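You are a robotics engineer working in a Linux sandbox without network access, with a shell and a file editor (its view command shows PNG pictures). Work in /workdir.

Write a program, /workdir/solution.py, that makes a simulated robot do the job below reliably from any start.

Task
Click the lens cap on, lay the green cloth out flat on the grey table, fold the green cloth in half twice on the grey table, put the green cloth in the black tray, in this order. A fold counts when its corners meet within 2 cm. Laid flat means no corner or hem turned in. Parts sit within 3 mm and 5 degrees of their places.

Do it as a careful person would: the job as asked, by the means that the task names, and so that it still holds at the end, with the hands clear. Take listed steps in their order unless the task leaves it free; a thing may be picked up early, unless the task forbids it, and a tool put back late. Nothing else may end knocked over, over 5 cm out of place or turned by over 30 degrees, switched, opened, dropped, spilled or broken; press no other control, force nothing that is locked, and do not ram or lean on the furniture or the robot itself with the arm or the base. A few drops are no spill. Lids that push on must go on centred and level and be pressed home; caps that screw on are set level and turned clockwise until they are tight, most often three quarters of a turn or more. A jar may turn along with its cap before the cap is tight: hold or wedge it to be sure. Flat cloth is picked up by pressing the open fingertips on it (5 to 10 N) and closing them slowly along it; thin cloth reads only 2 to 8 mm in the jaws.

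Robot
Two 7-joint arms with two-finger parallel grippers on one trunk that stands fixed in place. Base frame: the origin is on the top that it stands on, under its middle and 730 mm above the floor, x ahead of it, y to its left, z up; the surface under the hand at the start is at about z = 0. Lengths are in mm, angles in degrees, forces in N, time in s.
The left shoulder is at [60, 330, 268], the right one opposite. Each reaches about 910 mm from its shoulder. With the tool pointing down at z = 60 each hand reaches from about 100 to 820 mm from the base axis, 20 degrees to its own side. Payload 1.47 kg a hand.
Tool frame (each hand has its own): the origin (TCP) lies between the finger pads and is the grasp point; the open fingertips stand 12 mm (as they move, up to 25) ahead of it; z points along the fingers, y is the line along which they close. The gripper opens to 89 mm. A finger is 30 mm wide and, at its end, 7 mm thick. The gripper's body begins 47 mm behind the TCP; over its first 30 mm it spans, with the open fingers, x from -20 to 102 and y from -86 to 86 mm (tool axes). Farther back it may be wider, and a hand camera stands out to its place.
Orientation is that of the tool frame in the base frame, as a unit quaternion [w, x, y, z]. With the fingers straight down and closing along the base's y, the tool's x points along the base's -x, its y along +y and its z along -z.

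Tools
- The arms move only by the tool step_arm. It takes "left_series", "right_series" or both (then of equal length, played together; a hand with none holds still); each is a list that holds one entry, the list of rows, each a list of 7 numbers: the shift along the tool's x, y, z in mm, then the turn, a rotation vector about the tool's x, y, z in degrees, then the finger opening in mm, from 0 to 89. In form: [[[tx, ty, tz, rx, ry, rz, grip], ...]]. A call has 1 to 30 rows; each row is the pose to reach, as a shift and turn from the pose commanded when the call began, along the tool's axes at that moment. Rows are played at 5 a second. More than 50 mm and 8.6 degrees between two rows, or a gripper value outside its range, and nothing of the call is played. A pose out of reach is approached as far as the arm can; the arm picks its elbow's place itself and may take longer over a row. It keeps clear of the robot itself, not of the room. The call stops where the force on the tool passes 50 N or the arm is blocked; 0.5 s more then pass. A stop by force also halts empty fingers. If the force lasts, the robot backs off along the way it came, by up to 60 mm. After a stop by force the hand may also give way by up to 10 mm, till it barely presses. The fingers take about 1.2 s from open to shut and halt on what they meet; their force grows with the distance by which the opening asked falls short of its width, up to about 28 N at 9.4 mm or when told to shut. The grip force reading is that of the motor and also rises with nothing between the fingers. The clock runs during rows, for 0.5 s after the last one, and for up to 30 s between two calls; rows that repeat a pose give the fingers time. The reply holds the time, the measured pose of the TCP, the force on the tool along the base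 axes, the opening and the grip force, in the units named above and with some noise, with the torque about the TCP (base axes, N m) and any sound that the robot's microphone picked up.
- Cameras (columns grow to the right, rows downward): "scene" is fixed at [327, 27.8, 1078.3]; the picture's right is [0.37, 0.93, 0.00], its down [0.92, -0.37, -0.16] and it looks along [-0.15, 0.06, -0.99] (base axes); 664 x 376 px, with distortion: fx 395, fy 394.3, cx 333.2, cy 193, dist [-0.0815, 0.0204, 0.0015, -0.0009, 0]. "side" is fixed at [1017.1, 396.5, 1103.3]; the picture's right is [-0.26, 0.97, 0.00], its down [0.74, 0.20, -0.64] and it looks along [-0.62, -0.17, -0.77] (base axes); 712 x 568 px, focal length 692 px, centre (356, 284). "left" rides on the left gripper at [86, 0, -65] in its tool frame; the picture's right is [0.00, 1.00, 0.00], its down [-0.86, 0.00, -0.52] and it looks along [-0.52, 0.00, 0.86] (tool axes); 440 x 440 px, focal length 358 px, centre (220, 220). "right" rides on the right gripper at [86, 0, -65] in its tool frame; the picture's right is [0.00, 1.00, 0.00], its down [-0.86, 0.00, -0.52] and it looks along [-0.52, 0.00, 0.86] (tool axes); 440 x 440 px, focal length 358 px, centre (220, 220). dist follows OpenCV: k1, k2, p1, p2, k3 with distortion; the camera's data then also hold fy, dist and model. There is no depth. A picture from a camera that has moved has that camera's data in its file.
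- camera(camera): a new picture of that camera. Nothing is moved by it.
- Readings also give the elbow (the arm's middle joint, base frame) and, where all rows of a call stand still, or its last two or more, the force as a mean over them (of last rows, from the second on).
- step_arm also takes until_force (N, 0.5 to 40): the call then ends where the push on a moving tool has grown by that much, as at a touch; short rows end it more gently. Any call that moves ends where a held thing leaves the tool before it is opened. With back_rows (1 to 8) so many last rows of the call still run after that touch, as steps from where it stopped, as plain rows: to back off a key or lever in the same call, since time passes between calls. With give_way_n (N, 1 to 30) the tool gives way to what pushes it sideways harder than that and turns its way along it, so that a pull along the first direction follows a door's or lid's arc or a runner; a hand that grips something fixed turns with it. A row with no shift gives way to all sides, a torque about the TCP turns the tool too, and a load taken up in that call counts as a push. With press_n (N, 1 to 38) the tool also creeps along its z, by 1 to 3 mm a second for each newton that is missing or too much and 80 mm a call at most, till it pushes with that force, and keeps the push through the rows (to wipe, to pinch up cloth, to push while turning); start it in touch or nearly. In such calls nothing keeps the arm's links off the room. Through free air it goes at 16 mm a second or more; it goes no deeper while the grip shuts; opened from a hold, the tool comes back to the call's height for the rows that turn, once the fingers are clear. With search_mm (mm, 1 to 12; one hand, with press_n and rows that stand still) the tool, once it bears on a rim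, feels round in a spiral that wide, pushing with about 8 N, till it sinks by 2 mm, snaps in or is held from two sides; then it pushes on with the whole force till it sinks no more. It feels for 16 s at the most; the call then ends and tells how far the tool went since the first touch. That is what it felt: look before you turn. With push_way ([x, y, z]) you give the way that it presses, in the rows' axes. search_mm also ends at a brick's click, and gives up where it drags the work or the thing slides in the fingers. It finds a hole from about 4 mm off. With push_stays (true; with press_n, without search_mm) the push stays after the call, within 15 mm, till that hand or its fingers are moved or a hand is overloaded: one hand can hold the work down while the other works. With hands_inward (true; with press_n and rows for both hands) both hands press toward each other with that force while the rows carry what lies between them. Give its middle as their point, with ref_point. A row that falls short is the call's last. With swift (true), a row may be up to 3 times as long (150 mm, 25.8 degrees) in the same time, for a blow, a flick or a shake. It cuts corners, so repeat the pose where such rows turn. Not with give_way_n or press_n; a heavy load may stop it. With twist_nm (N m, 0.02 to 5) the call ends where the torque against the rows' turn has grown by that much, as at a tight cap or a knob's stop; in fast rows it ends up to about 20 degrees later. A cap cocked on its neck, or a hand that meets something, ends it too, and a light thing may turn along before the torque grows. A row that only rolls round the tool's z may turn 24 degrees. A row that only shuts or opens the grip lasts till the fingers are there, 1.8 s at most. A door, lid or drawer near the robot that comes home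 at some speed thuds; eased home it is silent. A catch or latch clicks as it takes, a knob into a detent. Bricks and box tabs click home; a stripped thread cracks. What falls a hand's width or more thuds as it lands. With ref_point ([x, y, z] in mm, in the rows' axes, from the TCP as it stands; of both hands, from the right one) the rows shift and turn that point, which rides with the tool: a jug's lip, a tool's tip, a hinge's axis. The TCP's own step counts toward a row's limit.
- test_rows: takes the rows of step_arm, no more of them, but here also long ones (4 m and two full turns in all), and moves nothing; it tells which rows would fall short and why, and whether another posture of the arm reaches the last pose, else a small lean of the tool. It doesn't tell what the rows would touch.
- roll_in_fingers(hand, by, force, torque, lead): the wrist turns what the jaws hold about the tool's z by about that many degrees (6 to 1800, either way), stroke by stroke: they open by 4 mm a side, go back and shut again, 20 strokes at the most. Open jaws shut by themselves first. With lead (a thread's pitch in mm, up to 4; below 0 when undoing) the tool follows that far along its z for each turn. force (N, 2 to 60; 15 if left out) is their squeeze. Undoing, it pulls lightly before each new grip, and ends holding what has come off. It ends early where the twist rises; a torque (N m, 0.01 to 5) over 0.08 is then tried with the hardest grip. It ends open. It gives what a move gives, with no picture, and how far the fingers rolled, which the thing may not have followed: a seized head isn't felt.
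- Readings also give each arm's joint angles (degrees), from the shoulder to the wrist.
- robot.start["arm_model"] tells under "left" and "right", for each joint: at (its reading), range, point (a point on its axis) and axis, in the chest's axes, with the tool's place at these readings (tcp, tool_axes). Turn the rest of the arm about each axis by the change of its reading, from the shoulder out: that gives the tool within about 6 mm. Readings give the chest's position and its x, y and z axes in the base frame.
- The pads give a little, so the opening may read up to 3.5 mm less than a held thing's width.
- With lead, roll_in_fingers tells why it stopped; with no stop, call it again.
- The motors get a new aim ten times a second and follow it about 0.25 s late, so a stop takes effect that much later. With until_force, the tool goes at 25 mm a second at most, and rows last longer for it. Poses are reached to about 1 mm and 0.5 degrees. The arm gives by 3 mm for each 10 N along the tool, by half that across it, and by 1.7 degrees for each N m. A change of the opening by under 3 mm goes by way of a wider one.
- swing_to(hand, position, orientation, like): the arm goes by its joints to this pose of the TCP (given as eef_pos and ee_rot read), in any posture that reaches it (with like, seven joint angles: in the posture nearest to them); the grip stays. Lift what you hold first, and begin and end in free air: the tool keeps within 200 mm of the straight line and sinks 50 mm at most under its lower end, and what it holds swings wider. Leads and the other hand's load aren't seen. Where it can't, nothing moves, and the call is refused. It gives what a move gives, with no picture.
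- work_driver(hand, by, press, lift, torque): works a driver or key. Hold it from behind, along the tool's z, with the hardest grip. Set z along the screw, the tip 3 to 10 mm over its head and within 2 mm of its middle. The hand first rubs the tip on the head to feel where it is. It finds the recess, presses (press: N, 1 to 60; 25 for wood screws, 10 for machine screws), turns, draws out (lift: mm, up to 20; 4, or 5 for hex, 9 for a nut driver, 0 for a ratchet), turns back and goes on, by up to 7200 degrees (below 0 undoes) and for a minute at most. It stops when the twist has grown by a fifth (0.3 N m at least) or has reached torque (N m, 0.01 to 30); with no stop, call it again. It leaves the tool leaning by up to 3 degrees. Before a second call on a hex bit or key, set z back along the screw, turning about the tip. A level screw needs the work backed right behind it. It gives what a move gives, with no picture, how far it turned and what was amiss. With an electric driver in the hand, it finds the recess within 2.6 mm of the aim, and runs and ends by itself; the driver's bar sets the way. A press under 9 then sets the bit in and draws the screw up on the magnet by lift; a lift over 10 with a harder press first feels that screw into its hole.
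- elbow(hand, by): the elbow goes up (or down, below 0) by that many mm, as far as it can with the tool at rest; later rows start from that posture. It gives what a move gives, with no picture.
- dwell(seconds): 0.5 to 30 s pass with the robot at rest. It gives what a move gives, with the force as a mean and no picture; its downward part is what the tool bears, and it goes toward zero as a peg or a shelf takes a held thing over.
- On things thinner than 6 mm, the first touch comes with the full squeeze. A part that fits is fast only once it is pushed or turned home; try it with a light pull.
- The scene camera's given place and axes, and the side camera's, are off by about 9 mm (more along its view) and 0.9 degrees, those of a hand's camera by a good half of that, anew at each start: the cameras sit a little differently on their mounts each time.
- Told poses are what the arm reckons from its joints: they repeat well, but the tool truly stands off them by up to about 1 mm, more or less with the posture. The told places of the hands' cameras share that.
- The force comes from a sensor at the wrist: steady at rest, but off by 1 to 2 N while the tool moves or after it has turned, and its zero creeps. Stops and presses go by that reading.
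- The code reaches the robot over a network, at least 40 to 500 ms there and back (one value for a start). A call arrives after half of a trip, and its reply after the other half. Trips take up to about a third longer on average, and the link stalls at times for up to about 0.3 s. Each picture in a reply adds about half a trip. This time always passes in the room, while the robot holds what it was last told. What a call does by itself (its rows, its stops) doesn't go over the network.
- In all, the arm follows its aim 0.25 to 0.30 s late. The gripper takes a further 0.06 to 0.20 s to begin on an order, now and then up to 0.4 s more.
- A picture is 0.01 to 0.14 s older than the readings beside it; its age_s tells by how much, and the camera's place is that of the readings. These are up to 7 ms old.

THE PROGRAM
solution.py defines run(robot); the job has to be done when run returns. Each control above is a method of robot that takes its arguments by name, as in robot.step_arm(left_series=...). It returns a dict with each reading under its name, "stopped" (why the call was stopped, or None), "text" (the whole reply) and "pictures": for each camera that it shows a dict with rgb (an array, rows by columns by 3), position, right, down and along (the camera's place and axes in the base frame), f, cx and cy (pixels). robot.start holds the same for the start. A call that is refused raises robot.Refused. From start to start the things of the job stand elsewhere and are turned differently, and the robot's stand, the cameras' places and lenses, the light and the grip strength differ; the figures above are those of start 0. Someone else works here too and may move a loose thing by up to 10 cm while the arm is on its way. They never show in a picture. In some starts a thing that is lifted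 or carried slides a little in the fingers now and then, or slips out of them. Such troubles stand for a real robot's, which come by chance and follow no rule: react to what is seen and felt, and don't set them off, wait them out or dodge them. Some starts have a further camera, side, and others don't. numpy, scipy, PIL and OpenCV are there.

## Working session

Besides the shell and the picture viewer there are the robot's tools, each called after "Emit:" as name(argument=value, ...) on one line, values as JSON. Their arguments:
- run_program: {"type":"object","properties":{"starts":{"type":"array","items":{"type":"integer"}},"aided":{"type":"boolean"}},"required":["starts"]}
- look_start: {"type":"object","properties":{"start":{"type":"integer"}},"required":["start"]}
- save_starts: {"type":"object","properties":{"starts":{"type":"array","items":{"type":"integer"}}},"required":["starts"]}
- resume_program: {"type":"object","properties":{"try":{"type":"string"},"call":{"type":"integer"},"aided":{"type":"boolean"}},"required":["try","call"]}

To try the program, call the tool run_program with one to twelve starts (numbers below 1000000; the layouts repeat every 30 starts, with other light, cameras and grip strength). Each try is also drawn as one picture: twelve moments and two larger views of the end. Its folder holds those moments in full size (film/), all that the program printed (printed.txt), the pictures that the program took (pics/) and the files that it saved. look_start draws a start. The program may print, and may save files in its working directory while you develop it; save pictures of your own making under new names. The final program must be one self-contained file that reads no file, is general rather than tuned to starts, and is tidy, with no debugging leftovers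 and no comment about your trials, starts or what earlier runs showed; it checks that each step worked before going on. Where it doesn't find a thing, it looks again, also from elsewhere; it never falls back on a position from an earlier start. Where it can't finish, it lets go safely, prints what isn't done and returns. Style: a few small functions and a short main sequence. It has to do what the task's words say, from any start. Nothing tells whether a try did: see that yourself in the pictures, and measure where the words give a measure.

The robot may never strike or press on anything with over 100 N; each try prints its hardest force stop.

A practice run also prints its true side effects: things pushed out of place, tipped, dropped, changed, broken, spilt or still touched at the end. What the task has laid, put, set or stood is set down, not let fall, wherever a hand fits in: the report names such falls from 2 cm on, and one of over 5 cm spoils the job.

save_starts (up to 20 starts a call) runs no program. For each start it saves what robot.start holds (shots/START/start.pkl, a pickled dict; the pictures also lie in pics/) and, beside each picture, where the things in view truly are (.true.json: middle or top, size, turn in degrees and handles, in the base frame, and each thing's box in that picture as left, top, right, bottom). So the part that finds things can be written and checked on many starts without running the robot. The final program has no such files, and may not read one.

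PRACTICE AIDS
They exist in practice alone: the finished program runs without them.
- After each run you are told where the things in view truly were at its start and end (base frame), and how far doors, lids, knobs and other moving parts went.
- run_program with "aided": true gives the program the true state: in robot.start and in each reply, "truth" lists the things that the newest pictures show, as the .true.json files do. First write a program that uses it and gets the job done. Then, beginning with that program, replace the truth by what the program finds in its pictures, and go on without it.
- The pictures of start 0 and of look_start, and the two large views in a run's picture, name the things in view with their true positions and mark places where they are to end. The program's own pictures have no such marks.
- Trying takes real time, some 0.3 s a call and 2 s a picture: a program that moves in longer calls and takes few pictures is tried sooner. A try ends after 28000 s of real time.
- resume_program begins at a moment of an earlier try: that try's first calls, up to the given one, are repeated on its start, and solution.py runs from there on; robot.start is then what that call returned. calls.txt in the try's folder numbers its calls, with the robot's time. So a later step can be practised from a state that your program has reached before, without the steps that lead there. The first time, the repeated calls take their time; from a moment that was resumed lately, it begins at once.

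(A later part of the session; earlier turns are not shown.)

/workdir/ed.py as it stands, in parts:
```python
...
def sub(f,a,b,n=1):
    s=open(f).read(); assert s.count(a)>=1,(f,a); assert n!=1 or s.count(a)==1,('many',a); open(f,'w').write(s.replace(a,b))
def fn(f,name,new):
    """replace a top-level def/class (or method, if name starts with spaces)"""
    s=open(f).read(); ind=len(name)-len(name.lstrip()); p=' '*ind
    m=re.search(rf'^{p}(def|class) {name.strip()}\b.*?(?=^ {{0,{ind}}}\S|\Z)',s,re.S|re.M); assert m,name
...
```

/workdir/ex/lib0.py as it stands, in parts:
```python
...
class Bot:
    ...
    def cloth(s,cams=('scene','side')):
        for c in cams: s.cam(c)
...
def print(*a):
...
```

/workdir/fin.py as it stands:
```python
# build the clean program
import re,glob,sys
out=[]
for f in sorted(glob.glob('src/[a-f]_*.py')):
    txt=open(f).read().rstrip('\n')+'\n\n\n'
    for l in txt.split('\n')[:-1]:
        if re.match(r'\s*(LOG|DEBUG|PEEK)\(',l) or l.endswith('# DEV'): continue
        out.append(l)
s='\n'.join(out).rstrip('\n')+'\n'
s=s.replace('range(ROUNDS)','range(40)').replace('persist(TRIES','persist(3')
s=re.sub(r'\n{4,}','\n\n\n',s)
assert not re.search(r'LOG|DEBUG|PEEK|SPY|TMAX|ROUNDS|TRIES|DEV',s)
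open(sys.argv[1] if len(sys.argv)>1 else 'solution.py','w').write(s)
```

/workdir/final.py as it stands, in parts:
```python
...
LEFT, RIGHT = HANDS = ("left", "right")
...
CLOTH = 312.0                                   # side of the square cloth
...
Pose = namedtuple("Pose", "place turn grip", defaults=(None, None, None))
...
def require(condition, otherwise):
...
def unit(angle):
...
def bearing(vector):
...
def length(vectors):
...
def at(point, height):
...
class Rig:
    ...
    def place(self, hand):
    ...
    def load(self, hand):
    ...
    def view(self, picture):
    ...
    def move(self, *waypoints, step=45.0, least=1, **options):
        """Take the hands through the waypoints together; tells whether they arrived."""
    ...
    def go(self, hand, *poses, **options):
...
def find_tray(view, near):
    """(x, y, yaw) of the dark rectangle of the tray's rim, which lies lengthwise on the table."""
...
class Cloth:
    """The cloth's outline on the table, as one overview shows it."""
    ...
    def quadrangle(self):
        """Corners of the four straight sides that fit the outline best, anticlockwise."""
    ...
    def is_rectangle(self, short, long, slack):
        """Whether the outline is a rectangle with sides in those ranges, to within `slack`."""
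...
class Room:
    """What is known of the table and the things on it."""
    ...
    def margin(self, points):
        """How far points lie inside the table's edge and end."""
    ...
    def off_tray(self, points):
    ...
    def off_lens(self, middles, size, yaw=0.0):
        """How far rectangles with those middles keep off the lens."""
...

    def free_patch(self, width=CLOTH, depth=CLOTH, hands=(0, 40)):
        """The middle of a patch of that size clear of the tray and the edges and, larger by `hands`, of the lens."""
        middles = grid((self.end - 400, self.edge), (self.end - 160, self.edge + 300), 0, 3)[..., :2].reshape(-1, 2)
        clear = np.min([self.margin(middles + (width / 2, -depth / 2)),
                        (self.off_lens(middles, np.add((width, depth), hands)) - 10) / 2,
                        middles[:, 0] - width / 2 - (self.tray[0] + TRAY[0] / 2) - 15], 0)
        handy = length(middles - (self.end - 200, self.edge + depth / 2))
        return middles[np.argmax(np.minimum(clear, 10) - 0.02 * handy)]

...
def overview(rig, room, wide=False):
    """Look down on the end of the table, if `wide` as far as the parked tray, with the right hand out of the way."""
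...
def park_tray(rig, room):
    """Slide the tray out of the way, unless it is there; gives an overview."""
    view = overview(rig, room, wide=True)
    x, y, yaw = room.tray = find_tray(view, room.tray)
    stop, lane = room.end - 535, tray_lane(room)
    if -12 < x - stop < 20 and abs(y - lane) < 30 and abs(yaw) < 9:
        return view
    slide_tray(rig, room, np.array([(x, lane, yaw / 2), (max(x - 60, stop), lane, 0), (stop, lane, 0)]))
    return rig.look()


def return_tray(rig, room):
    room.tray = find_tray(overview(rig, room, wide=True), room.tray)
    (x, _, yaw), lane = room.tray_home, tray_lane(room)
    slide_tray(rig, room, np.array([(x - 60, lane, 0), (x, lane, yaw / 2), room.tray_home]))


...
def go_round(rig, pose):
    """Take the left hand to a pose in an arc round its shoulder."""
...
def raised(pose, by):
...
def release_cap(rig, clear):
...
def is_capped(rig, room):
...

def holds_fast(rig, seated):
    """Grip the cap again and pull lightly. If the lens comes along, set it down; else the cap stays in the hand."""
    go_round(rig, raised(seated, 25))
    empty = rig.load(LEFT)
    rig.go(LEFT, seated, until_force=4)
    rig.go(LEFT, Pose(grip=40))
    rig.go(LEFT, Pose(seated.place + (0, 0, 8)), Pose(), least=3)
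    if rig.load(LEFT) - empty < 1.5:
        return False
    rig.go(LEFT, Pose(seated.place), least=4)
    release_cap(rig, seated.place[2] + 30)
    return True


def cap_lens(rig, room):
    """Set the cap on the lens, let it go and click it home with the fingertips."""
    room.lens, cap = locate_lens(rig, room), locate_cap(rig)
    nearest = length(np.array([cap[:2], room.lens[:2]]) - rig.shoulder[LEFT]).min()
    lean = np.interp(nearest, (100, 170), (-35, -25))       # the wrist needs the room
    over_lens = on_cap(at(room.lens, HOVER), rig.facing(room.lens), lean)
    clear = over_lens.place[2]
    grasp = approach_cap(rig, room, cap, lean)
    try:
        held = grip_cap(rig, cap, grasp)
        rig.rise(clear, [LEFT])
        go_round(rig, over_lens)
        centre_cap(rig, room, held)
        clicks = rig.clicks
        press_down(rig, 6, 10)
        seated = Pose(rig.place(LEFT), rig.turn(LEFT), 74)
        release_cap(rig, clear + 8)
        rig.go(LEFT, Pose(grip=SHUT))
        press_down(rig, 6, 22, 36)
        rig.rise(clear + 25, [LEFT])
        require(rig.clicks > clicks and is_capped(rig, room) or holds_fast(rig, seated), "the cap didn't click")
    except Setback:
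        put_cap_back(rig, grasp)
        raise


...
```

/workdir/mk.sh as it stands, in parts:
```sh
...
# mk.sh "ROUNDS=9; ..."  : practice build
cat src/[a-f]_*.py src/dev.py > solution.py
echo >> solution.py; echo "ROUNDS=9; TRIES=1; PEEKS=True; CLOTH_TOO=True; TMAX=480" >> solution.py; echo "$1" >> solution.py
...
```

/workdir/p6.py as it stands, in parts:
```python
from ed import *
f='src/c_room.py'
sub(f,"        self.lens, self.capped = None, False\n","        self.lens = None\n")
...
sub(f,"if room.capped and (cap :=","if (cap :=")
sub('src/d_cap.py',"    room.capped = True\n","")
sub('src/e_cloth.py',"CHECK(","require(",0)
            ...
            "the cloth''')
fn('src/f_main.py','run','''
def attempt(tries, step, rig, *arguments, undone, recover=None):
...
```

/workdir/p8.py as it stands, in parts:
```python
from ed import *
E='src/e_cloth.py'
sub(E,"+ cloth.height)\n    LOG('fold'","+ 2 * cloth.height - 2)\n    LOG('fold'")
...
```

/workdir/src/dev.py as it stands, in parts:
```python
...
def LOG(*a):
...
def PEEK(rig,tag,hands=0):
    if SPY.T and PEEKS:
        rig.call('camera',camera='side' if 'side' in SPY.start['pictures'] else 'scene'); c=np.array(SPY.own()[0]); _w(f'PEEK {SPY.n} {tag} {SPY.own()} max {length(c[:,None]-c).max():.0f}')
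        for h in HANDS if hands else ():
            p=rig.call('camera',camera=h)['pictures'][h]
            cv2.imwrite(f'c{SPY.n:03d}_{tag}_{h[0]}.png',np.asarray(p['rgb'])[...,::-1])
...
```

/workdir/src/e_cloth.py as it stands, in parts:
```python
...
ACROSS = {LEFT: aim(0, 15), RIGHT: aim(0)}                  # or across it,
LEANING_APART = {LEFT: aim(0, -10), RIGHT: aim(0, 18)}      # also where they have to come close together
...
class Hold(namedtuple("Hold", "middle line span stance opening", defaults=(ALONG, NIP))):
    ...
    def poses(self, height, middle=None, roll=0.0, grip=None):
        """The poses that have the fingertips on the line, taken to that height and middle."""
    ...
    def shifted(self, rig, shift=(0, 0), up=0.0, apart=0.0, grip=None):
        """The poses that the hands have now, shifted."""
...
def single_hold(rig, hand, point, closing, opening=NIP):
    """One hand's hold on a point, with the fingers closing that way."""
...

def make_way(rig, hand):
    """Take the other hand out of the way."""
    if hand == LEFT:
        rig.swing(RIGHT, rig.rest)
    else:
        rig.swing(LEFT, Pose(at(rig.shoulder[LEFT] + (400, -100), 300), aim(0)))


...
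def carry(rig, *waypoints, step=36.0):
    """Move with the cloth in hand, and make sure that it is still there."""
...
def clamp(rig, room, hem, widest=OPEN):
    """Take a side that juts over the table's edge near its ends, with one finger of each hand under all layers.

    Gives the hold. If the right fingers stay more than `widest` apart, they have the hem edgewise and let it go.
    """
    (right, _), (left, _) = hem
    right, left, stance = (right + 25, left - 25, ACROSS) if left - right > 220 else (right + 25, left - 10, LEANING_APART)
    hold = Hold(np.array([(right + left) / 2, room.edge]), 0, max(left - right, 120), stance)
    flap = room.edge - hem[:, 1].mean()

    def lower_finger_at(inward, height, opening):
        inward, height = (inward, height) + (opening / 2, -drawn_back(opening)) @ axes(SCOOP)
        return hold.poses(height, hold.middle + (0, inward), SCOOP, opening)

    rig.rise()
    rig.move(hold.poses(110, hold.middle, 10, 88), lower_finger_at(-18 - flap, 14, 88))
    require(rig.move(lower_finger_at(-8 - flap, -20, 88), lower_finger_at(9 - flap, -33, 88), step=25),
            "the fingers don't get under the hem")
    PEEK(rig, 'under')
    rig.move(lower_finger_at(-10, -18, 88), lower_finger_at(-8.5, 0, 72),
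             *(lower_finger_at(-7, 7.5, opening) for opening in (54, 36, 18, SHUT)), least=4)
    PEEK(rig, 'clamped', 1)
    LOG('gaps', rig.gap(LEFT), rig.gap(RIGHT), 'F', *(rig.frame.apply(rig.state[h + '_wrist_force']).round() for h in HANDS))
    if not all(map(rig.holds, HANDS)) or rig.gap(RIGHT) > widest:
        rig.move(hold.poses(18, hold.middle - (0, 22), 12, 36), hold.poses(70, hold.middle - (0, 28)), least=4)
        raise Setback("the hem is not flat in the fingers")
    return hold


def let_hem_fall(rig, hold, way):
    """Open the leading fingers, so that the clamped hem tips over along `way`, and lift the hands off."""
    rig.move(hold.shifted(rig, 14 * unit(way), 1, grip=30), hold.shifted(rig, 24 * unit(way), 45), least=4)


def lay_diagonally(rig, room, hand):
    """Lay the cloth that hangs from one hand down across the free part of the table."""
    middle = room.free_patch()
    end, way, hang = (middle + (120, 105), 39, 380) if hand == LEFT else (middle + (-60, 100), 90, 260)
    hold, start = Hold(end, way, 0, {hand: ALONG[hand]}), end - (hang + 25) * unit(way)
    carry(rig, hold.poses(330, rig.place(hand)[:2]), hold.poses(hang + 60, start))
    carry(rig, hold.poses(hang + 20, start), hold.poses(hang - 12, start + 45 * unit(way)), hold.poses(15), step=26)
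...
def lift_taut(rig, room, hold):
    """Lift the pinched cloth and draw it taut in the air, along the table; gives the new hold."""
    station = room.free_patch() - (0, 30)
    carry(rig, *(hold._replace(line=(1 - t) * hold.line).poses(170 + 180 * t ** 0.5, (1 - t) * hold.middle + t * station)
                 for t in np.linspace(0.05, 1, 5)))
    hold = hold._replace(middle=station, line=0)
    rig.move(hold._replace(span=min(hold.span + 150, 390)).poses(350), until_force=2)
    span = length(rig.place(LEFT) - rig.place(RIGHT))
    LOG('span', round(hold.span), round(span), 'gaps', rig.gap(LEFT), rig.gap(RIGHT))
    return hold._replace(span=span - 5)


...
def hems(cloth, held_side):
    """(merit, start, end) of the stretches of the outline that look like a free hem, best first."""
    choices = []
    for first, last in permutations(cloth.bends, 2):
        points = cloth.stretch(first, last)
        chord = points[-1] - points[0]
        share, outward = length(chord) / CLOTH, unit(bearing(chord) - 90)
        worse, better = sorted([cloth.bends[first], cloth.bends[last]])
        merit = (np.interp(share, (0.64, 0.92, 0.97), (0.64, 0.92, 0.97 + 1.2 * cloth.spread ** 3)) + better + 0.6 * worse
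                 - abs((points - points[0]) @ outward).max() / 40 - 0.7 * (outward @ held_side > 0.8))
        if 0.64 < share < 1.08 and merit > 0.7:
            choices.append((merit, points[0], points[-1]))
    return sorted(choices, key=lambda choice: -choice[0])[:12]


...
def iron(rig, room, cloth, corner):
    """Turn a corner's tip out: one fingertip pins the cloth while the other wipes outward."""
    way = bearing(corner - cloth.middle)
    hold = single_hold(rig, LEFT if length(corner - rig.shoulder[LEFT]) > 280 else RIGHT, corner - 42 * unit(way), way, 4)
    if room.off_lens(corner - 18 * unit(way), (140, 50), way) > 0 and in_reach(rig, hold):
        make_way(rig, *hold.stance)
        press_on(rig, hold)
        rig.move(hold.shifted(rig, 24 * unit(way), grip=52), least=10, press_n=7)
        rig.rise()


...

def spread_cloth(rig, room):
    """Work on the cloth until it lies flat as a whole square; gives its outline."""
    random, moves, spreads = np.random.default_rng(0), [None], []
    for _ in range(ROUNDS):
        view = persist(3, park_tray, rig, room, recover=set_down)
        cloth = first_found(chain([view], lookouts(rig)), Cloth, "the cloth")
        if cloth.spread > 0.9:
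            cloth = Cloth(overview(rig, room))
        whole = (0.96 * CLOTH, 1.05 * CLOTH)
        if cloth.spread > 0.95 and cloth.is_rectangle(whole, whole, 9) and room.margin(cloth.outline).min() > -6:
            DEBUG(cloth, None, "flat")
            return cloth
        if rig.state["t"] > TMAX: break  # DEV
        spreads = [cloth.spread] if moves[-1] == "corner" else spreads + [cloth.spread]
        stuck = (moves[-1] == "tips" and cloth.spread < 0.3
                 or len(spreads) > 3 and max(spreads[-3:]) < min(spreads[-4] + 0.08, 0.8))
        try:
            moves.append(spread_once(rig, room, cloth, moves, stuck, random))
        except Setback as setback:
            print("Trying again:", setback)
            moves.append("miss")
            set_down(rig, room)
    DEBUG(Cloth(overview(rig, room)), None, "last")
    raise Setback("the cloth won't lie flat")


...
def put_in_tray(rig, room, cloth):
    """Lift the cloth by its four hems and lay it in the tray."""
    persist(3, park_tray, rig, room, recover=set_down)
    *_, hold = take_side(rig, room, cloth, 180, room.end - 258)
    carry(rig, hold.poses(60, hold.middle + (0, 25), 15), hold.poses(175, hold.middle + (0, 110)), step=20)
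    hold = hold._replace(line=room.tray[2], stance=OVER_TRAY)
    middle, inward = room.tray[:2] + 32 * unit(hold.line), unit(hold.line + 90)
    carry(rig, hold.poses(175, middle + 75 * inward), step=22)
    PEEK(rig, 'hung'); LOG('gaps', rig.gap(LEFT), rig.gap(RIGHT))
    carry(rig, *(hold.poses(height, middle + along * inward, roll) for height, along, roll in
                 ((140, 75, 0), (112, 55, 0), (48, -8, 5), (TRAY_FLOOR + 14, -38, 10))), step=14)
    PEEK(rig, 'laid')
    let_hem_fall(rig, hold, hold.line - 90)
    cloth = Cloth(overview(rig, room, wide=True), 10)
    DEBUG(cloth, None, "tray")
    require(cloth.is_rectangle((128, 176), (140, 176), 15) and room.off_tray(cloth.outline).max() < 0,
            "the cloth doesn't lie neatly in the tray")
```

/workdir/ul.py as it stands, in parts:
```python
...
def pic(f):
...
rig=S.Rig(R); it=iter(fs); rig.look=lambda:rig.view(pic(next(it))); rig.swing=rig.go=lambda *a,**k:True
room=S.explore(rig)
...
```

View /workdir/v/a.png

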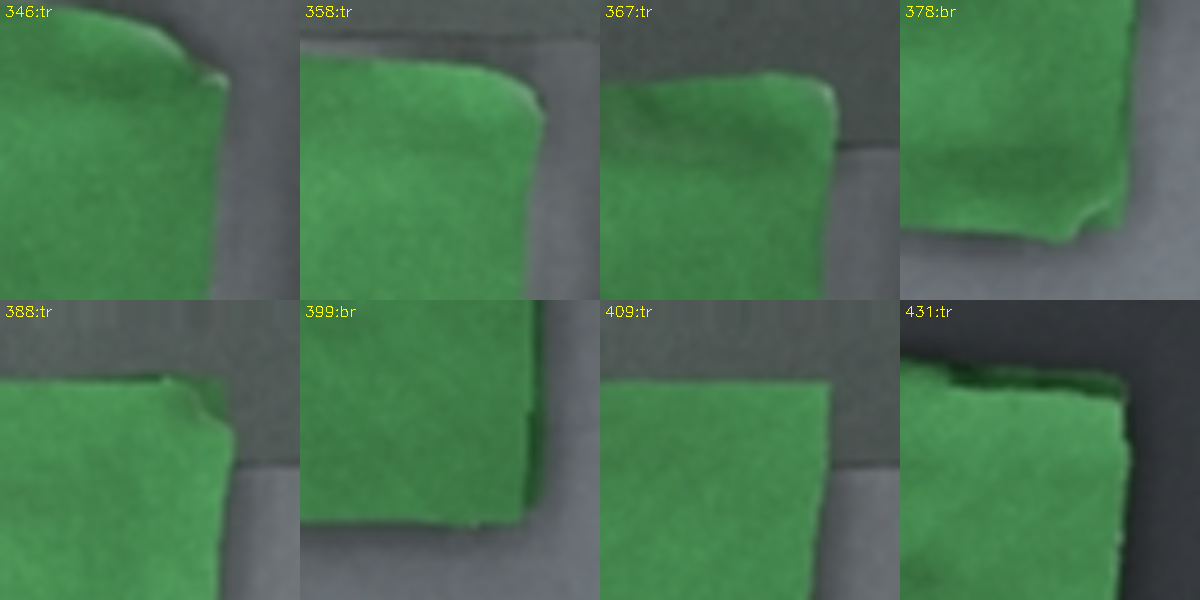

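```bash
cd /workdir && python3 fc.py 040; grep -h " flat sp" runs/039*/log.txt runs/040*/log.txt | cut -c1-130
```

```text
fold1 (outward u, outward v, z): a-A | b-B | zA zB
040_start64      2    3    1 |    3   -2    2 |    1   12
040_start68     -1   -1    3 |  -11    3   -2 |    1    6
040_start69      3   -2    6 |   -1   -3    8 |    2    1
040_start70      2   -5    2 |    0    2    4 |   12    1
040_start71     -1    5    1 |    4   -5    3 |    6   12
040_start75      0   -1   12 |   10   -4   17 |    6    3
040_start76     -8    2    5 |    1   -3    3 |    1    2
040_start77      1    2    2 |    1   -4   18 |    3    2
040_start79      1    5    4 |   -3   -2    1 |    5    8
040_start81     -4   -1    1 |   -4   -0    2 |    6    1
040_start83      0    4   10 |    2   -4    5 |    1    3
median           0    2    3 |    1   -3    3 |    3    3
sd               3    3    4 |    5    2    6 |    3    4
pre2 (outward u, outward v, z): a-A | b-B | zA zB
040_start64      3    2    1 |    1   -3    1 |    1   11
040_start68     -0   -2    3 |  -12    1   -1 |    1   -1
040_start69      2   -1    6 |   -4   -2    9 |    2   -1
040_start70      1   -6    1 |   -0    3    7 |   12   -3
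040_start71     -0    5    1 |    3   -4    2 |    5    9
040_start75      1   -2   11 |    8   -2   16 |    6    1
040_start76     -8    2    5 |    1   -3    3 |    1   -3
040_start77     -0    1    1 |   -3    2   14 |    4  -12
040_start79     -0    4    4 |   -3   -3    0 |    5    8
040_start83     -1    5   10 |    2   -2    9 |    1   -6
median           0    2    4 |    0   -2    5 |    3   -1
sd               3    3    4 |    5    2    6 |    3    7
fold2 (outward u, outward v, z): a-A | b-A | B-A | zA max
040_start64      2    2    1 |    6    4    3 |    7    1    5 |    1    9
040_start68      0   -2    2 |   -5    6    2 |    6   -3    1 |    1   14
040_start69      5   -2    1 |    6    3    1 |    7    0    8 |    1   11
040_start70      1   -4    1 |    4    3    5 |    5   -6    6 |    7   10
040_start71      0    3    1 |   -5    7    4 |   -5    7    6 |    4   10
040_start75     -3    0    4 |    0    6    5 |   -8    1   12 |    1   14
040_start76     -8    0    2 |   -4    5    9 |   -5    3   13 |    1   14
040_start77      1    2    2 |   -9   17    0 |   -6   13    8 |    2   19
040_start79      0    5    3 |    2    6    5 |    6    1    5 |    1    8
040_start83      0    4    4 |    3    5    6 |    2    4    8 |    1    9
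median           0    1    2 |    1    6    4 |    4    1    7 |    1   11
sd               3    3    1 |    5    4    2 |    6    5    3 |    2    3
pre3 (outward u, outward v, z): a-A | b-A | B-A | zA max
040_start64      3    3    2 |    6    5    3 |    7    0    5 |   -1    9
040_start68      0   -1    2 |   -4    7    3 |    6   -2    2 |   -2   13
040_start69      3   -1    1 |    4    2    0 |    7    0    7 |   -1   10
040_start70      0   -6    0 |    3    2    3 |    5   -8    5 |    3   11
040_start71     -2    5    0 |   -4    9    6 |   -4    9    8 |   -9   13
040_start75      2    1   10 |    4    6   11 |   -2    1   20 |  -10   20
040_start76     -6    2    5 |   -2    7   11 |   -3    5   13 |   -7   14
040_start77      0    3    2 |   -9   17    3 |   -5   13   13 |   -3   19
040_start79      1    3    4 |    1    5    5 |    5    0    5 |   -3    7
040_start83      2    3    6 |    5    5    8 |    5    3   11 |   -5   12
median           0    2    2 |    2    6    4 |    5    0    8 |   -3   13
sd               3    3    3 |    5    4    3 |    5    6    5 |    4    4
tray (outward u, outward v, z): a-A | b-A | B-A | zA max
040_start64     -5    6    3 |   -5    9    6 |   -5    5    7 |   16   12
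040_start68     -2   -2    2 |   -9    5    2 |    0   -4    2 |    5   13
040_start69      3   -1    2 |    0    2    2 |    1   -2    8 |    6    8
040_start70     -6    0   -3 |   -6    6    1 |   -5   -3    2 |   19    9
040_start71     -3    3   -1 |   -7    8    2 |  -12    7    2 |   11   14
040_start75     -4    2    5 |   -5    6    5 |   -9    1   15 |    5   18
040_start76     -9    2    2 |   -7    6    8 |   -8    2   11 |    5   14
040_start77     -1    1    2 |  -14   18   -1 |  -12   13   10 |    7   23
040_start79     -3    3    2 |   -4    4    4 |   -2   -1    5 |    6    7
040_start83     -1    4    5 |    0    5    6 |    0    2    8 |    5    8
median          -3    2    2 |   -6    6    3 |   -5    2    8 |    6   12
sd               3    2    2 |    4    4    3 |    5    5    4 |    5    5
CLOTH 109 t=194 flat sp 1.02 | ([[333, -9, 3], [337, -322, 1], [647, -323, 2], [643, -6, 1]], 0.99, 7.0) 
CLOTH 197 t=394 flat sp 1.01 | ([[298, -1, 7], [303, -314, 1], [611, -313, 8], [602, -11, 18]], 0.95, 18.0) 
CLOTH 111 t=211 flat sp 1.00 | ([[295, -313, 4], [602, -321, 1], [614, -6, 1], [301, 1, 2]], 0.99, 7.0) 
CLOTH 393 t=861 flat sp 0.99 | ([[611, -4, 1], [593, -317, 1], [276, -294, 1], [304, -8, 18]], 0.98, 18.0) 
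CLOTH 198 t=415 flat sp 0.99 | ([[325, -313, 1], [330, 0, 1], [625, 1, 1], [637, -309, 5]], 0.96, 15.0) 
CLOTH 163 t=351 flat sp 0.99 | ([[604, 7, 11], [303, -1, 1], [308, -317, 1], [617, -302, 1]], 0.98, 12.0) 
CLOTH 135 t=309 flat sp 1.01 | ([[294, -317, 1], [303, -1, 1], [613, -2, 4], [611, -315, 1]], 0.99, 9.0) 
CLOTH 105 t=184 flat sp 1.00 | ([[280, -303, 1], [302, -2, 15], [612, -6, 10], [591, -317, 1]], 0.98, 15.0) 
CLOTH 128 t=246 flat sp 1.01 | ([[615, -317, 1], [301, -315, 1], [298, -1, 2], [608, -6, 12]], 0.98, 12.0) 
CLOTH 99 t=197 flat sp 1.00 | ([[646, 4, 5], [342, -2, 13], [339, -317, 1], [653, -301, 1]], 0.97, 13.0) 
CLOTH 295 t=529 flat sp 1.01 | ([[612, -13, 16], [301, -6, 1], [303, -322, 1], [613, -319, 1]], 0.99, 16.0) 
CLOTH 174 t=346 flat sp 1.02 | ([[298, -1, 1], [605, -1, 1], [615, -317, 1], [301, -316, 1]], 0.97, 10.0) 
CLOTH 170 t=389 flat sp 1.00 | ([[338, -3, 5], [333, -316, 1], [644, -325, 1], [647, -9, 2]], 1.0, 7.0) 
CLOTH 137 t=244 flat sp 0.99 | ([[307, 8, 12], [288, -297, 1], [600, -316, 4], [609, -2, 1]], 0.98, 13.0) 
CLOTH 108 t=214 flat sp 1.02 | ([[306, -8, 6], [296, -324, 1], [612, -329, 1], [614, -16, 1]], 0.99, 7.0) 
CLOTH 157 t=295 flat sp 1.01 | ([[648, -312, 1], [339, -318, 1], [326, -5, 1], [640, -1, 3]], 0.98, 10.0) 
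CLOTH 226 t=391 flat sp 1.01 | ([[616, -4, 15], [303, 0, 5], [301, -315, 3], [615, -313, 1]], 0.99, 15.0) 
CLOTH 222 t=409 flat sp 1.01 | ([[608, -318, 8], [293, -309, 3], [299, -5, 14], [610, -7, 12]], 0.98, 14.0) 
CLOTH 128 t=255 flat sp 0.98 | ([[308, -304, 1], [314, 3, 5], [621, 1, 12], [622, -298, 1]], 0.96, 14.0) 
CLOTH 236 t=524 flat sp 1.00 | ([[610, -3, 5], [609, -313, 5], [296, -315, 1], [301, 0, 1]], 0.99, 9.0) 
CLOTH 94 t=194 flat sp 0.98 | ([[298, -1, 4], [603, 16, 7], [623, -295, 1], [309, -303, 1]], 0.97, 14.0) 
CLOTH 109 t=190 flat sp 1.00 | ([[306, -12, 23], [290, -307, 1], [603, -319, 1], [605, -6, 13]], 0.98, 23.0) 
CLOTH 156 t=345 flat sp 1.00 | ([[608, 17, 6], [300, -14, 3], [327, -325, 11], [633, -295, 1]], 0.98, 11.0) 
CLOTH 161 t=310 flat sp 1.01 | ([[303, 0, 3], [301, -318, 1], [615, -318, 1], [608, -1, 1]], 0.98, 14.0) 
```

```bash
cd /workdir && python3 mu.py 041 129 60 && python3 -c "
import cv2; im=cv2.imread('v/a.png'); import numpy as np
t=[im[r*300:r*300+300,c*300:c*300+300] for r in range(10) for c in range(6)]
t=[cv2.resize(x,(170,170),interpolation=cv2.INTER_AREA) for x in t]
cv2.imwrite('v/a.png',np.vstack([np.hstack(t[i:i+10]) for i in range(0,60,10)]))"; sed -n 10,50p runs/041_start121/calls.txt | tr '\n' ';'; echo; sed -n 10,50p runs/041_start126/calls.txt | tr '\n' ';'; echo; ls runs/041_start121/pics/*left.png | head -18 | cut -c24- | tr '\n' ' '
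```

```text
10 17.8 s step_arm;11 18.1 s camera;12 21.9 s swing_to;13 22.2 s camera;14 25.6 s step_arm;15 25.9 s camera;16 28.7 s swing_to;17 29.0 s camera;18 32.3 s step_arm;19 32.6 s camera;20 33.0 s test_rows;21 35.7 s step_arm;22 36.0 s test_rows;23 36.3 s camera;24 38.1 s step_arm;25 39.8 s step_arm;26 41.3 s step_arm;27 42.5 s step_arm;28 44.8 s step_arm;29 47.6 s step_arm;30 49.9 s swing_to;31 50.1 s camera;32 53.5 s step_arm;33 53.8 s camera;34 56.6 s swing_to;35 56.8 s camera;36 60.3 s step_arm;37 60.6 s camera;38 61.0 s test_rows;39 63.8 s step_arm;40 64.0 s test_rows;41 64.3 s camera;42 65.8 s step_arm;43 67.5 s step_arm;44 69.1 s step_arm;45 70.5 s step_arm;46 72.5 s step_arm;47 72.8 s camera;48 74.2 s step_arm;49 74.4 s camera;50 75.8 s step_arm;
10 18.9 s step_arm;11 19.3 s camera;12 23.3 s swing_to;13 23.8 s camera;14 27.4 s step_arm;15 27.7 s camera;16 30.8 s swing_to;17 31.2 s camera;18 35.5 s step_arm;19 36.0 s camera;20 36.6 s test_rows;21 38.8 s step_arm;22 39.1 s test_rows;23 39.5 s camera;24 41.4 s step_arm;25 43.1 s step_arm;26 45.6 s step_arm;27 47.2 s step_arm;28 50.2 s swing_to;29 50.6 s camera;30 55.1 s step_arm;31 55.7 s camera;32 58.8 s swing_to;33 59.3 s camera;34 63.5 s step_arm;35 63.9 s camera;36 64.5 s test_rows;37 66.6 s step_arm;38 67.0 s test_rows;39 67.4 s camera;40 69.1 s step_arm;41 70.8 s step_arm;42 72.6 s step_arm;43 74.0 s step_arm;44 77.3 s step_arm;45 77.8 s camera;46 79.3 s step_arm;47 79.8 s camera;48 81.3 s step_arm;49 81.7 s camera;50 83.9 s step_arm;
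000_left.png 004_left.png 006_left.png 009_left.png 011_left.png 014_left.png 016_left.png 019_left.png 021_left.png 024_left.png 028_left.png 039_left.png 041_left.png 044_left.png 046_left.png 051_left.png 058_left.png 061_left.png 
```

View /workdir/v/a.png

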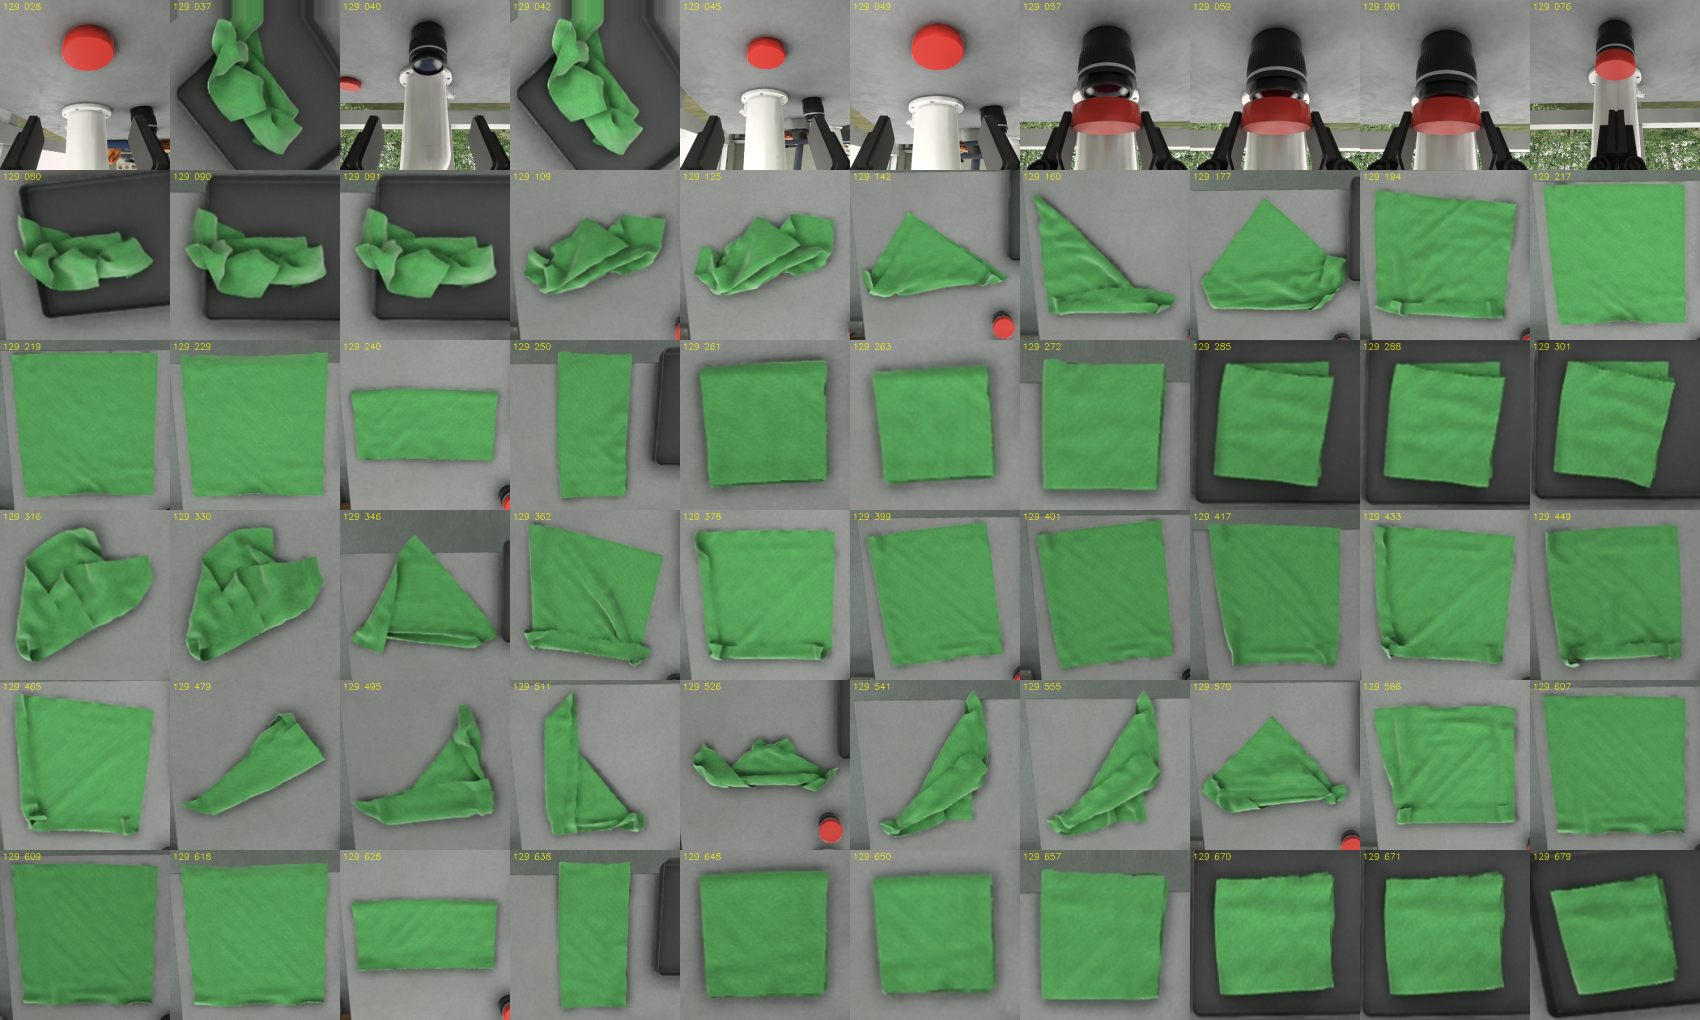

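```bash
cd /workdir && cat > ud.py <<'EOF'
# ud.py RUN_startN lo hi : outline figures for the overviews of an unaided run
import sys,glob,json,re,cv2,numpy as np,importlib
exec(open('ul.py').read().split("t=f'# mount")[0])
lo,hi=map(int,sys.argv[2:4]); room.tray=np.array([120,-235,0.]); room.lens=np.array([270,55,46.])
for f in fs:
    n=int(re.search(r'(\d+)_left',f)[1])
    if not lo<=n<=hi: continue
    v=rig.view(pic(f))
    try: c=S.Cloth(v)
    except S.Setback: continue
    q=c.quadrangle(); sides=S.length(np.roll(q,-1,0)-q)
    stray=max(abs(cv2.pointPolygonTest(q.astype(np.float32),p.tolist(),True)) for p in c.outline)
    print(n,round(v.place[2]),'sp %.2f'%c.spread,'margin %.0f'%room.margin(c.outline).min(),q.round().astype(int).tolist(),sides.round(),S.length(c.outline[:,None]-q).min(0).round(),round(stray),[(round(m,1),round(S.bearing(b-a)),round(S.length(b-a))) for m,a,b in [(float(m),a,b) for m,a,b in S.hems(c,np.zeros(2))[:4]]])
EOF
python3 ud.py 041_start129 375 470; python3 ud.py 041_start129 284 290; awk '$1>=335 && $1<=385' runs/041_start129/calls.txt | cut -d' ' -f1,2,4 | tr '\n' ';'; python3 mu.py 041 129 6 449
```

```text
378 659 sp 0.79 margin 35 [[336, -8], [325, -282], [615, -281], [612, -11]] [274. 289. 270. 276.] [13.  5.  4.  7.] 10 [(1.8, 0, 284), (1.7, 3, 292), (1.7, -91, 245), (1.5, -95, 269)]
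399 659 sp 0.92 margin 9 [[326, -6], [362, -315], [641, -285], [609, 29]] [311. 281. 316. 285.] [1. 3. 4. 3.] 4 [(3.2, -84, 311), (3.1, 97, 312), (2.2, -173, 278), (2.0, 7, 279)]
401 539 sp 0.92 margin 9 [[326, -6], [362, -315], [641, -284], [609, 30]] [311. 281. 316. 285.] [1. 3. 4. 3.] 4 [(3.3, -83, 310), (3.1, 97, 313), (2.3, 93, 318), (2.3, -173, 279)]
417 660 sp 0.88 margin -16 [[341, -28], [334, -331], [625, -339], [602, -24]] [303. 291. 316. 260.] [6. 3. 5. 8.] 11 [(2.9, -92, 309), (2.8, 95, 319), (2.2, -2, 284), (1.7, 180, 245)]
433 660 sp 0.79 margin 29 [[307, -273], [598, -295], [607, -22], [337, -4]] [292. 273. 271. 271.] [ 4.  4. 14.  3.] 11 [(2.0, -5, 287), (1.8, -97, 267), (1.3, -100, 273), (1.2, 88, 247)]
449 660 sp 0.75 margin 36 [[342, -9], [349, -278], [622, -264], [609, 2]] [269. 274. 267. 267.] [5. 5. 9. 4.] 10 [(2.1, 3, 261), (2.0, -89, 272), (1.3, 91, 254), (1.2, -178, 253)]
465 659 sp 0.79 margin 21 [[310, -269], [601, -302], [606, -14], [347, -2]] [293. 288. 259. 269.] [ 4.  7. 14.  6.] 12 [(2.1, -7, 282), (1.7, -98, 261), (1.2, -103, 274), (1.1, 87, 246)]
285 659 sp 0.29 margin 9 [[57, -312], [223, -310], [230, -150], [70, -132]] [167. 160. 160. 180.] [12.  6.  3.  2.] 10 []
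288 659 sp 0.29 margin 9 [[57, -312], [223, -310], [230, -149], [70, -132]] [166. 160. 161. 180.] [11.  6.  3.  3.] 9 []
335 745.6 step_arm;336 749.5 step_arm;337 751.8 step_arm;338 757.4 step_arm;339 761.3 step_arm;340 767.4 step_arm;341 769.8 step_arm;342 772.6 step_arm;343 774.5 step_arm;344 776.3 step_arm;345 778.0 step_arm;346 780.5 step_arm;347 783.6 swing_to;348 786.4 swing_to;349 788.2 step_arm;350 788.5 camera;351 790.8 swing_to;352 791.1 camera;353 796.1 step_arm;354 798.5 step_arm;355 800.4 step_arm;356 802.5 step_arm;357 803.7 step_arm;358 804.9 step_arm;359 808.9 step_arm;360 810.4 step_arm;361 817.1 step_arm;362 818.7 step_arm;363 820.2 step_arm;364 823.7 swing_to;365 825.8 swing_to;366 827.8 step_arm;367 828.1 camera;368 833.3 step_arm;369 835.8 step_arm;370 837.6 step_arm;371 839.7 step_arm;372 841.1 step_arm;373 842.8 step_arm;374 846.4 step_arm;375 847.8 step_arm;376 853.7 step_arm;377 855.3 step_arm;378 857.5 step_arm;379 861.0 swing_to;380 863.0 swing_to;381 865.1 step_arm;382 865.5 camera;383 870.4 step_arm;384 872.8 step_arm;385 874.7 step_arm;
```

View /workdir/v/a.png

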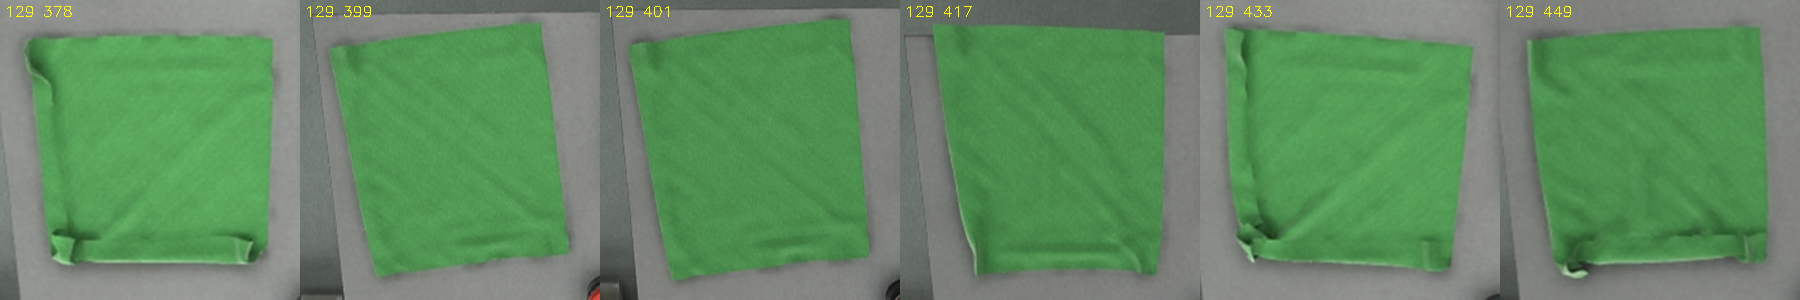

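```bash
cd /workdir && cat > p9.py <<'EOF'
from ed import *
C,D,E='src/c_room.py','src/d_cap.py','src/e_cloth.py'
sub(C,'''    def free_patch(self''','''    def lens_shift(self):
        """The small shift that takes the lens out of the corner that the cloth needs; zero if it is clear of it."""
        corner = np.array([self.end - CLOTH / 2, self.edge + CLOTH / 2])
        return max([np.zeros(2)] + [40 * unit(way) for way in (90, 135, 180)],
                   key=lambda shift: min(self.off_lens(corner - shift, (CLOTH, CLOTH)), 22))

    def free_patch(self''')
fn(D,'holds_fast','''
def lift_by_cap(rig, room, seated):
    """Grip the cap again and lift it a little. If the lens comes along, set it down clear of the cloth's place."""
    shift = at(room.lens_shift(), 0)
    go_round(rig, raised(seated, 25))
    empty = rig.load(LEFT)
    rig.go(LEFT, seated, until_force=4)
    rig.go(LEFT, Pose(grip=40))
    rig.go(LEFT, Pose(seated.place + (0, 0, 8)), Pose(), least=3)
    LOG('pull', rig.load(LEFT) - empty, shift)
    require(rig.load(LEFT) - empty > 1.5, "the cap didn't click")
    rig.go(LEFT, Pose(seated.place + shift + (0, 0, 5)), Pose(seated.place + shift), least=4)
    release_cap(rig, seated.place[2] + 30)
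    room.lens = room.lens + shift
''')
sub(D,'''        require(rig.clicks > clicks and is_capped(rig, room) or holds_fast(rig, seated), "the cap didn't click")
''','''        if room.lens_shift().any() or rig.clicks == clicks or not is_capped(rig, room):
            lift_by_cap(rig, room, seated)
''')
fn(E,'let_hem_fall','''
def let_hem_fall(rig, hold, way):
    """Open the leading fingers, so that the clamped hem tips over along `way`, and pat it flat."""
    above, on_bend = (hold.shifted(rig, -3 * unit(way), up, grip=4) for up in (40, -4))
    rig.move(hold.shifted(rig, 14 * unit(way), 1, grip=30), hold.shifted(rig, 24 * unit(way), 45), least=4)
    PEEK(rig, 'prepat')
    rig.move(above, on_bend, least=3)
    rig.move(hold.shifted(rig), least=5, press_n=5)
    rig.move(above)
    PEEK(rig, 'patted')
''')
sub(E,'''    right, left, stance = (right + 25, left - 25, ACROSS) if left - right > 220 else (right + 25, left - 10, LEANING_APART)
''','''    inset, stance = (25, ACROSS) if left - right > 220 else (10, LEANING_APART)
    right, left = right + 25, left - inset
''')
sub(E,'''    station = room.free_patch() - (0, 30)
    carry(rig, *(hold._replace(line=(1 - t) * hold.line).poses(170 + 180 * t ** 0.5, (1 - t) * hold.middle + t * station)
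                 for t in np.linspace(0.05, 1, 5)))
    hold = hold._replace(middle=station, line=0)
''','''    shift = room.free_patch() - (0, 30) - hold.middle
    carry(rig, *(hold._replace(line=(1 - t) * hold.line).poses(170 + 180 * t ** 0.5, hold.middle + t * shift)
                 for t in np.linspace(0.05, 1, 5)))
    hold = hold._replace(middle=hold.middle + shift, line=0)
''')
sub(E,'''        merit = (np.interp(share, (0.64, 0.92, 0.97), (0.64, 0.92, 0.97 + 1.2 * cloth.spread ** 3)) + better + 0.6 * worse
                 - abs((points - points[0]) @ outward).max() / 40 - 0.7 * (outward @ held_side > 0.8))
''','''        wholeness = np.interp(share, (0.64, 0.92, 0.97), (0.64, 0.92, 0.97 + 1.2 * cloth.spread ** 3))
        crookedness = abs((points - points[0]) @ outward).max() / 40
        merit = wholeness + better + 0.6 * worse - crookedness - 0.7 * (outward @ held_side > 0.8)
''')
sub(E,'''    way = bearing(corner - cloth.middle)
    hold = single_hold(rig, LEFT if length(corner - rig.shoulder[LEFT]) > 280 else RIGHT, corner - 42 * unit(way), way, 4)
''','''    way, hand = bearing(corner - cloth.middle), LEFT if length(corner - rig.shoulder[LEFT]) > 280 else RIGHT
    hold = single_hold(rig, hand, corner - 42 * unit(way), way, 4)
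''')
sub(E,"make_way(rig, *hold.stance)","make_way(rig, hand)")
sub(E,'''def spread_cloth(rig, room):''','''def lies_flat(room, cloth, leeway):
    whole = (0.96 * CLOTH, 1.05 * CLOTH)
    return (cloth.spread > 0.95 and cloth.is_rectangle(whole, whole, 9 + leeway)
            and room.margin(cloth.outline).min() > -6 - 3 * leeway)


def spread_cloth(rig, room):''')
sub(E,'''        whole = (0.96 * CLOTH, 1.05 * CLOTH)
        if cloth.spread > 0.95 and cloth.is_rectangle(whole, whole, 9) and room.margin(cloth.outline).min() > -6:
''','''        near_misses += cloth.spread > 0.95
        if lies_flat(room, cloth, np.clip(near_misses - 4, 0, 4)):      # a creased tip may never lie down
''')
sub(E,"random, moves, spreads = np.random.default_rng(0), [None], []","random, moves, spreads, near_misses = np.random.default_rng(0), [None], [], 0")
sub('src/dev.py',"if SPY.T and PEEKS:","if SPY.T and (PEEKS is True or tag in PEEKS):")
EOF
python3 p9.py && sed -i "s/range(40)/range(22)/" fin.py && python3 fin.py final.py && python3 - <<'EOF'
import final as S, numpy as np, glob, json
r=S.Room(-325,655,np.array([120,-235,0.]))
from scipy.spatial.transform import Rotation
F=Rotation.from_euler('z',-45,degrees=True)
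seen=set()
for f in sorted(glob.glob('shots/*/pics/*scene*.true.json')):
    T=json.load(open(f)); T=T if isinstance(T,list) else T.get('things',T)
    for x in T:
        if x['name']=='camera lens':
            r.lens=F.apply(x.get('centre') or x.get('middle'))
            print(f.split('/')[1],r.lens[:2].round(),r.lens_shift().round(),round(r.off_lens(np.array([499,-169]),(312,312))),end=' | ')
r.lens=np.array([428,10.6,46]); print(r.lens_shift())
EOF
grep -h -B0 -A1 " tray sp" runs/040*/log.txt | grep rect; for s in 120 121 122 123 124 125 126 127 128 129 131; do echo -n "$s "; python3 ud.py 041_start$s 150 9999 | tail -3 | head -1; done
```

```text
0 [315.  60.] [0. 0.] 50 | 1 [371.  83.] [0. 0.] 68 | 10 [385.  90.] [0. 0.] 75 | 11 [588.  71.] [0. 0.] 56 | 12 [267.  -8.] [0. 0.] 49 | 13 [304.  37.] [0. 0.] 35 | 14 [431. 211.] [0. 0.] 196 | 15 [172. 103.] [0. 0.] 179 | 16 [266.  76.] [0. 0.] 90 | 17 [445. 127.] [0. 0.] 112 | 18 [410.  83.] [0. 0.] 68 | 19 [338.  66.] [0. 0.] 52 | 2 [262.  69.] [0. 0.] 87 | 20 [235.  47.] [0. 0.] 96 | 21 [436.  66.] [0. 0.] 51 | 22 [278. -26.] [0. 0.] 37 | 23 [305.  80.] [0. 0.] 72 | 24 [284.  13.] [0. 0.] 37 | 25 [240.  32.] [0. 0.] 85 | 26 [337.  87.] [0. 0.] 72 | 27 [397. 134.] [0. 0.] 119 | 28 [493. 163.] [0. 0.] 148 | 29 [306.  52.] [0. 0.] 46 | 3 [190. -73.] [0. 0.] 125 | 30 [315.  60.] [0. 0.] 50 | 31 [371.  83.] [0. 0.] 68 | 32 [262.  69.] [0. 0.] 87 | 33 [190. -73.] [0. 0.] 125 | 34 [480. 132.] [0. 0.] 117 | 35 [263. -18.] [0. 0.] 52 | 36 [241.  86.] [0. 0.] 114 | 37 [337.  95.] [0. 0.] 80 | 38 [436.  68.] [0. 0.] 53 | 39 [273.  55.] [0. 0.] 70 | 4 [480. 132.] [0. 0.] 117 | 5 [263. -18.] [0. 0.] 52 | 6 [241.  86.] [0. 0.] 114 | 7 [337.  95.] [0. 0.] 80 | 8 [435.  67.] [0. 0.] 52 | 9 [273.  55.] [0. 0.] 70 | [2.4492936e-15 4.0000000e+01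]
# rect [159, 159, 162, 168] 5 4
# rect [160, 161, 164, 165] 9 7
# rect [153, 158, 162, 162] 5 4
# rect [162, 164, 166, 166] 5 4
# rect [161, 161, 164, 167] 7 5
# rect [160, 161, 165, 166] 6 4
# rect [163, 163, 163, 167] 4 3
# rect [160, 162, 162, 171] 11 10
# rect [159, 162, 163, 166] 4 3
# rect [155, 160, 162, 166] 5 4
120 220 660 sp 0.28 margin 17 [[62, -306], [225, -307], [225, -144], [60, -140]] [163. 164. 165. 166.] [5. 4. 4. 3.] 4 []
121 422 661 sp 0.28 margin 18 [[57, -139], [57, -308], [222, -307], [221, -144]] [169. 165. 164. 164.] [4. 5. 5. 6.] 4 []
122 318 658 sp 0.28 margin 10 [[44, -153], [60, -314], [223, -301], [210, -136]] [162. 164. 166. 166.] [2. 2. 4. 4.] 3 []
123 459 658 sp 0.27 margin 12 [[58, -150], [69, -310], [230, -306], [222, -141]] [160. 161. 165. 164.] [2. 2. 5. 5.] 4 []
124 205 653 sp 0.27 margin 13 [[53, -153], [61, -311], [228, -303], [220, -152]] [158. 167. 152. 167.] [4. 4. 4. 2.] 4 []
125 224 660 sp 0.28 margin 19 [[56, -306], [223, -306], [224, -144], [60, -141]] [167. 162. 164. 165.] [6. 5. 5. 2.] 5 []
126 455 656 sp 0.28 margin 12 [[46, -144], [55, -307], [222, -295], [207, -134]] [164. 167. 161. 161.] [3. 5. 4. 5.] 5 []
127 204 666 sp 0.28 margin 17 [[57, -301], [228, -305], [220, -141], [61, -141]] [170. 164. 159. 160.] [4. 5. 4. 3.] 4 []
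128 235 649 sp 0.28 margin 15 [[60, -306], [230, -307], [225, -146], [69, -134]] [169. 161. 157. 172.] [9. 8. 4. 4.] 6 []
129 670 659 sp 0.27 margin 16 [[50, -146], [60, -304], [229, -296], [212, -136]] [159. 169. 161. 162.] [3. 5. 7. 6.] 5 []
131 405 656 sp 0.28 margin 19 [[54, -145], [64, -303], [230, -299], [219, -134]] [158. 167. 165. 165.] [1. 4. 5. 6.] 4 []
```

```bash
cd /workdir && cp old/src9/f_main.py src/f_main.py && cat > p10.py <<'EOF'
from ed import *
C,D,E,M='src/c_room.py','src/d_cap.py','src/e_cloth.py','src/f_main.py'
sub(C,'''    room.tray = find_tray(overview(rig, room, wide=True), room.tray)
    (x, _, yaw)''','''    view = overview(rig, room, wide=True)
    room.tray = find_tray(view, room.tray)
    require(room.off_tray(Cloth(view).middle) < 0, "the cloth lies in the tray's way")
    (x, _, yaw)''')
sub(E,"(128, 176), (140, 176), 15)","(128, 176), (140, 176), 11)")
EOF
python3 p10.py && python3 fin.py final.py && bash mk.sh "ROUNDS=22; TMAX=720; TRIES=1; PEEKS=('prepat','patted')"
```

```text
Traceback (most recent call last):
  File "/workdir/fin.py", line 12, in <module>
    assert not re.search(r'LOG|DEBUG|PEEK|SPY|TMAX|ROUNDS|TRIES|DEV',s)
           ^^^^^^^^^^^^^^^^^^^^^^^^^^^^^^^^^^^^^^^^^^^^^^^^^^^^^^^^^^^^
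AssertionError
```

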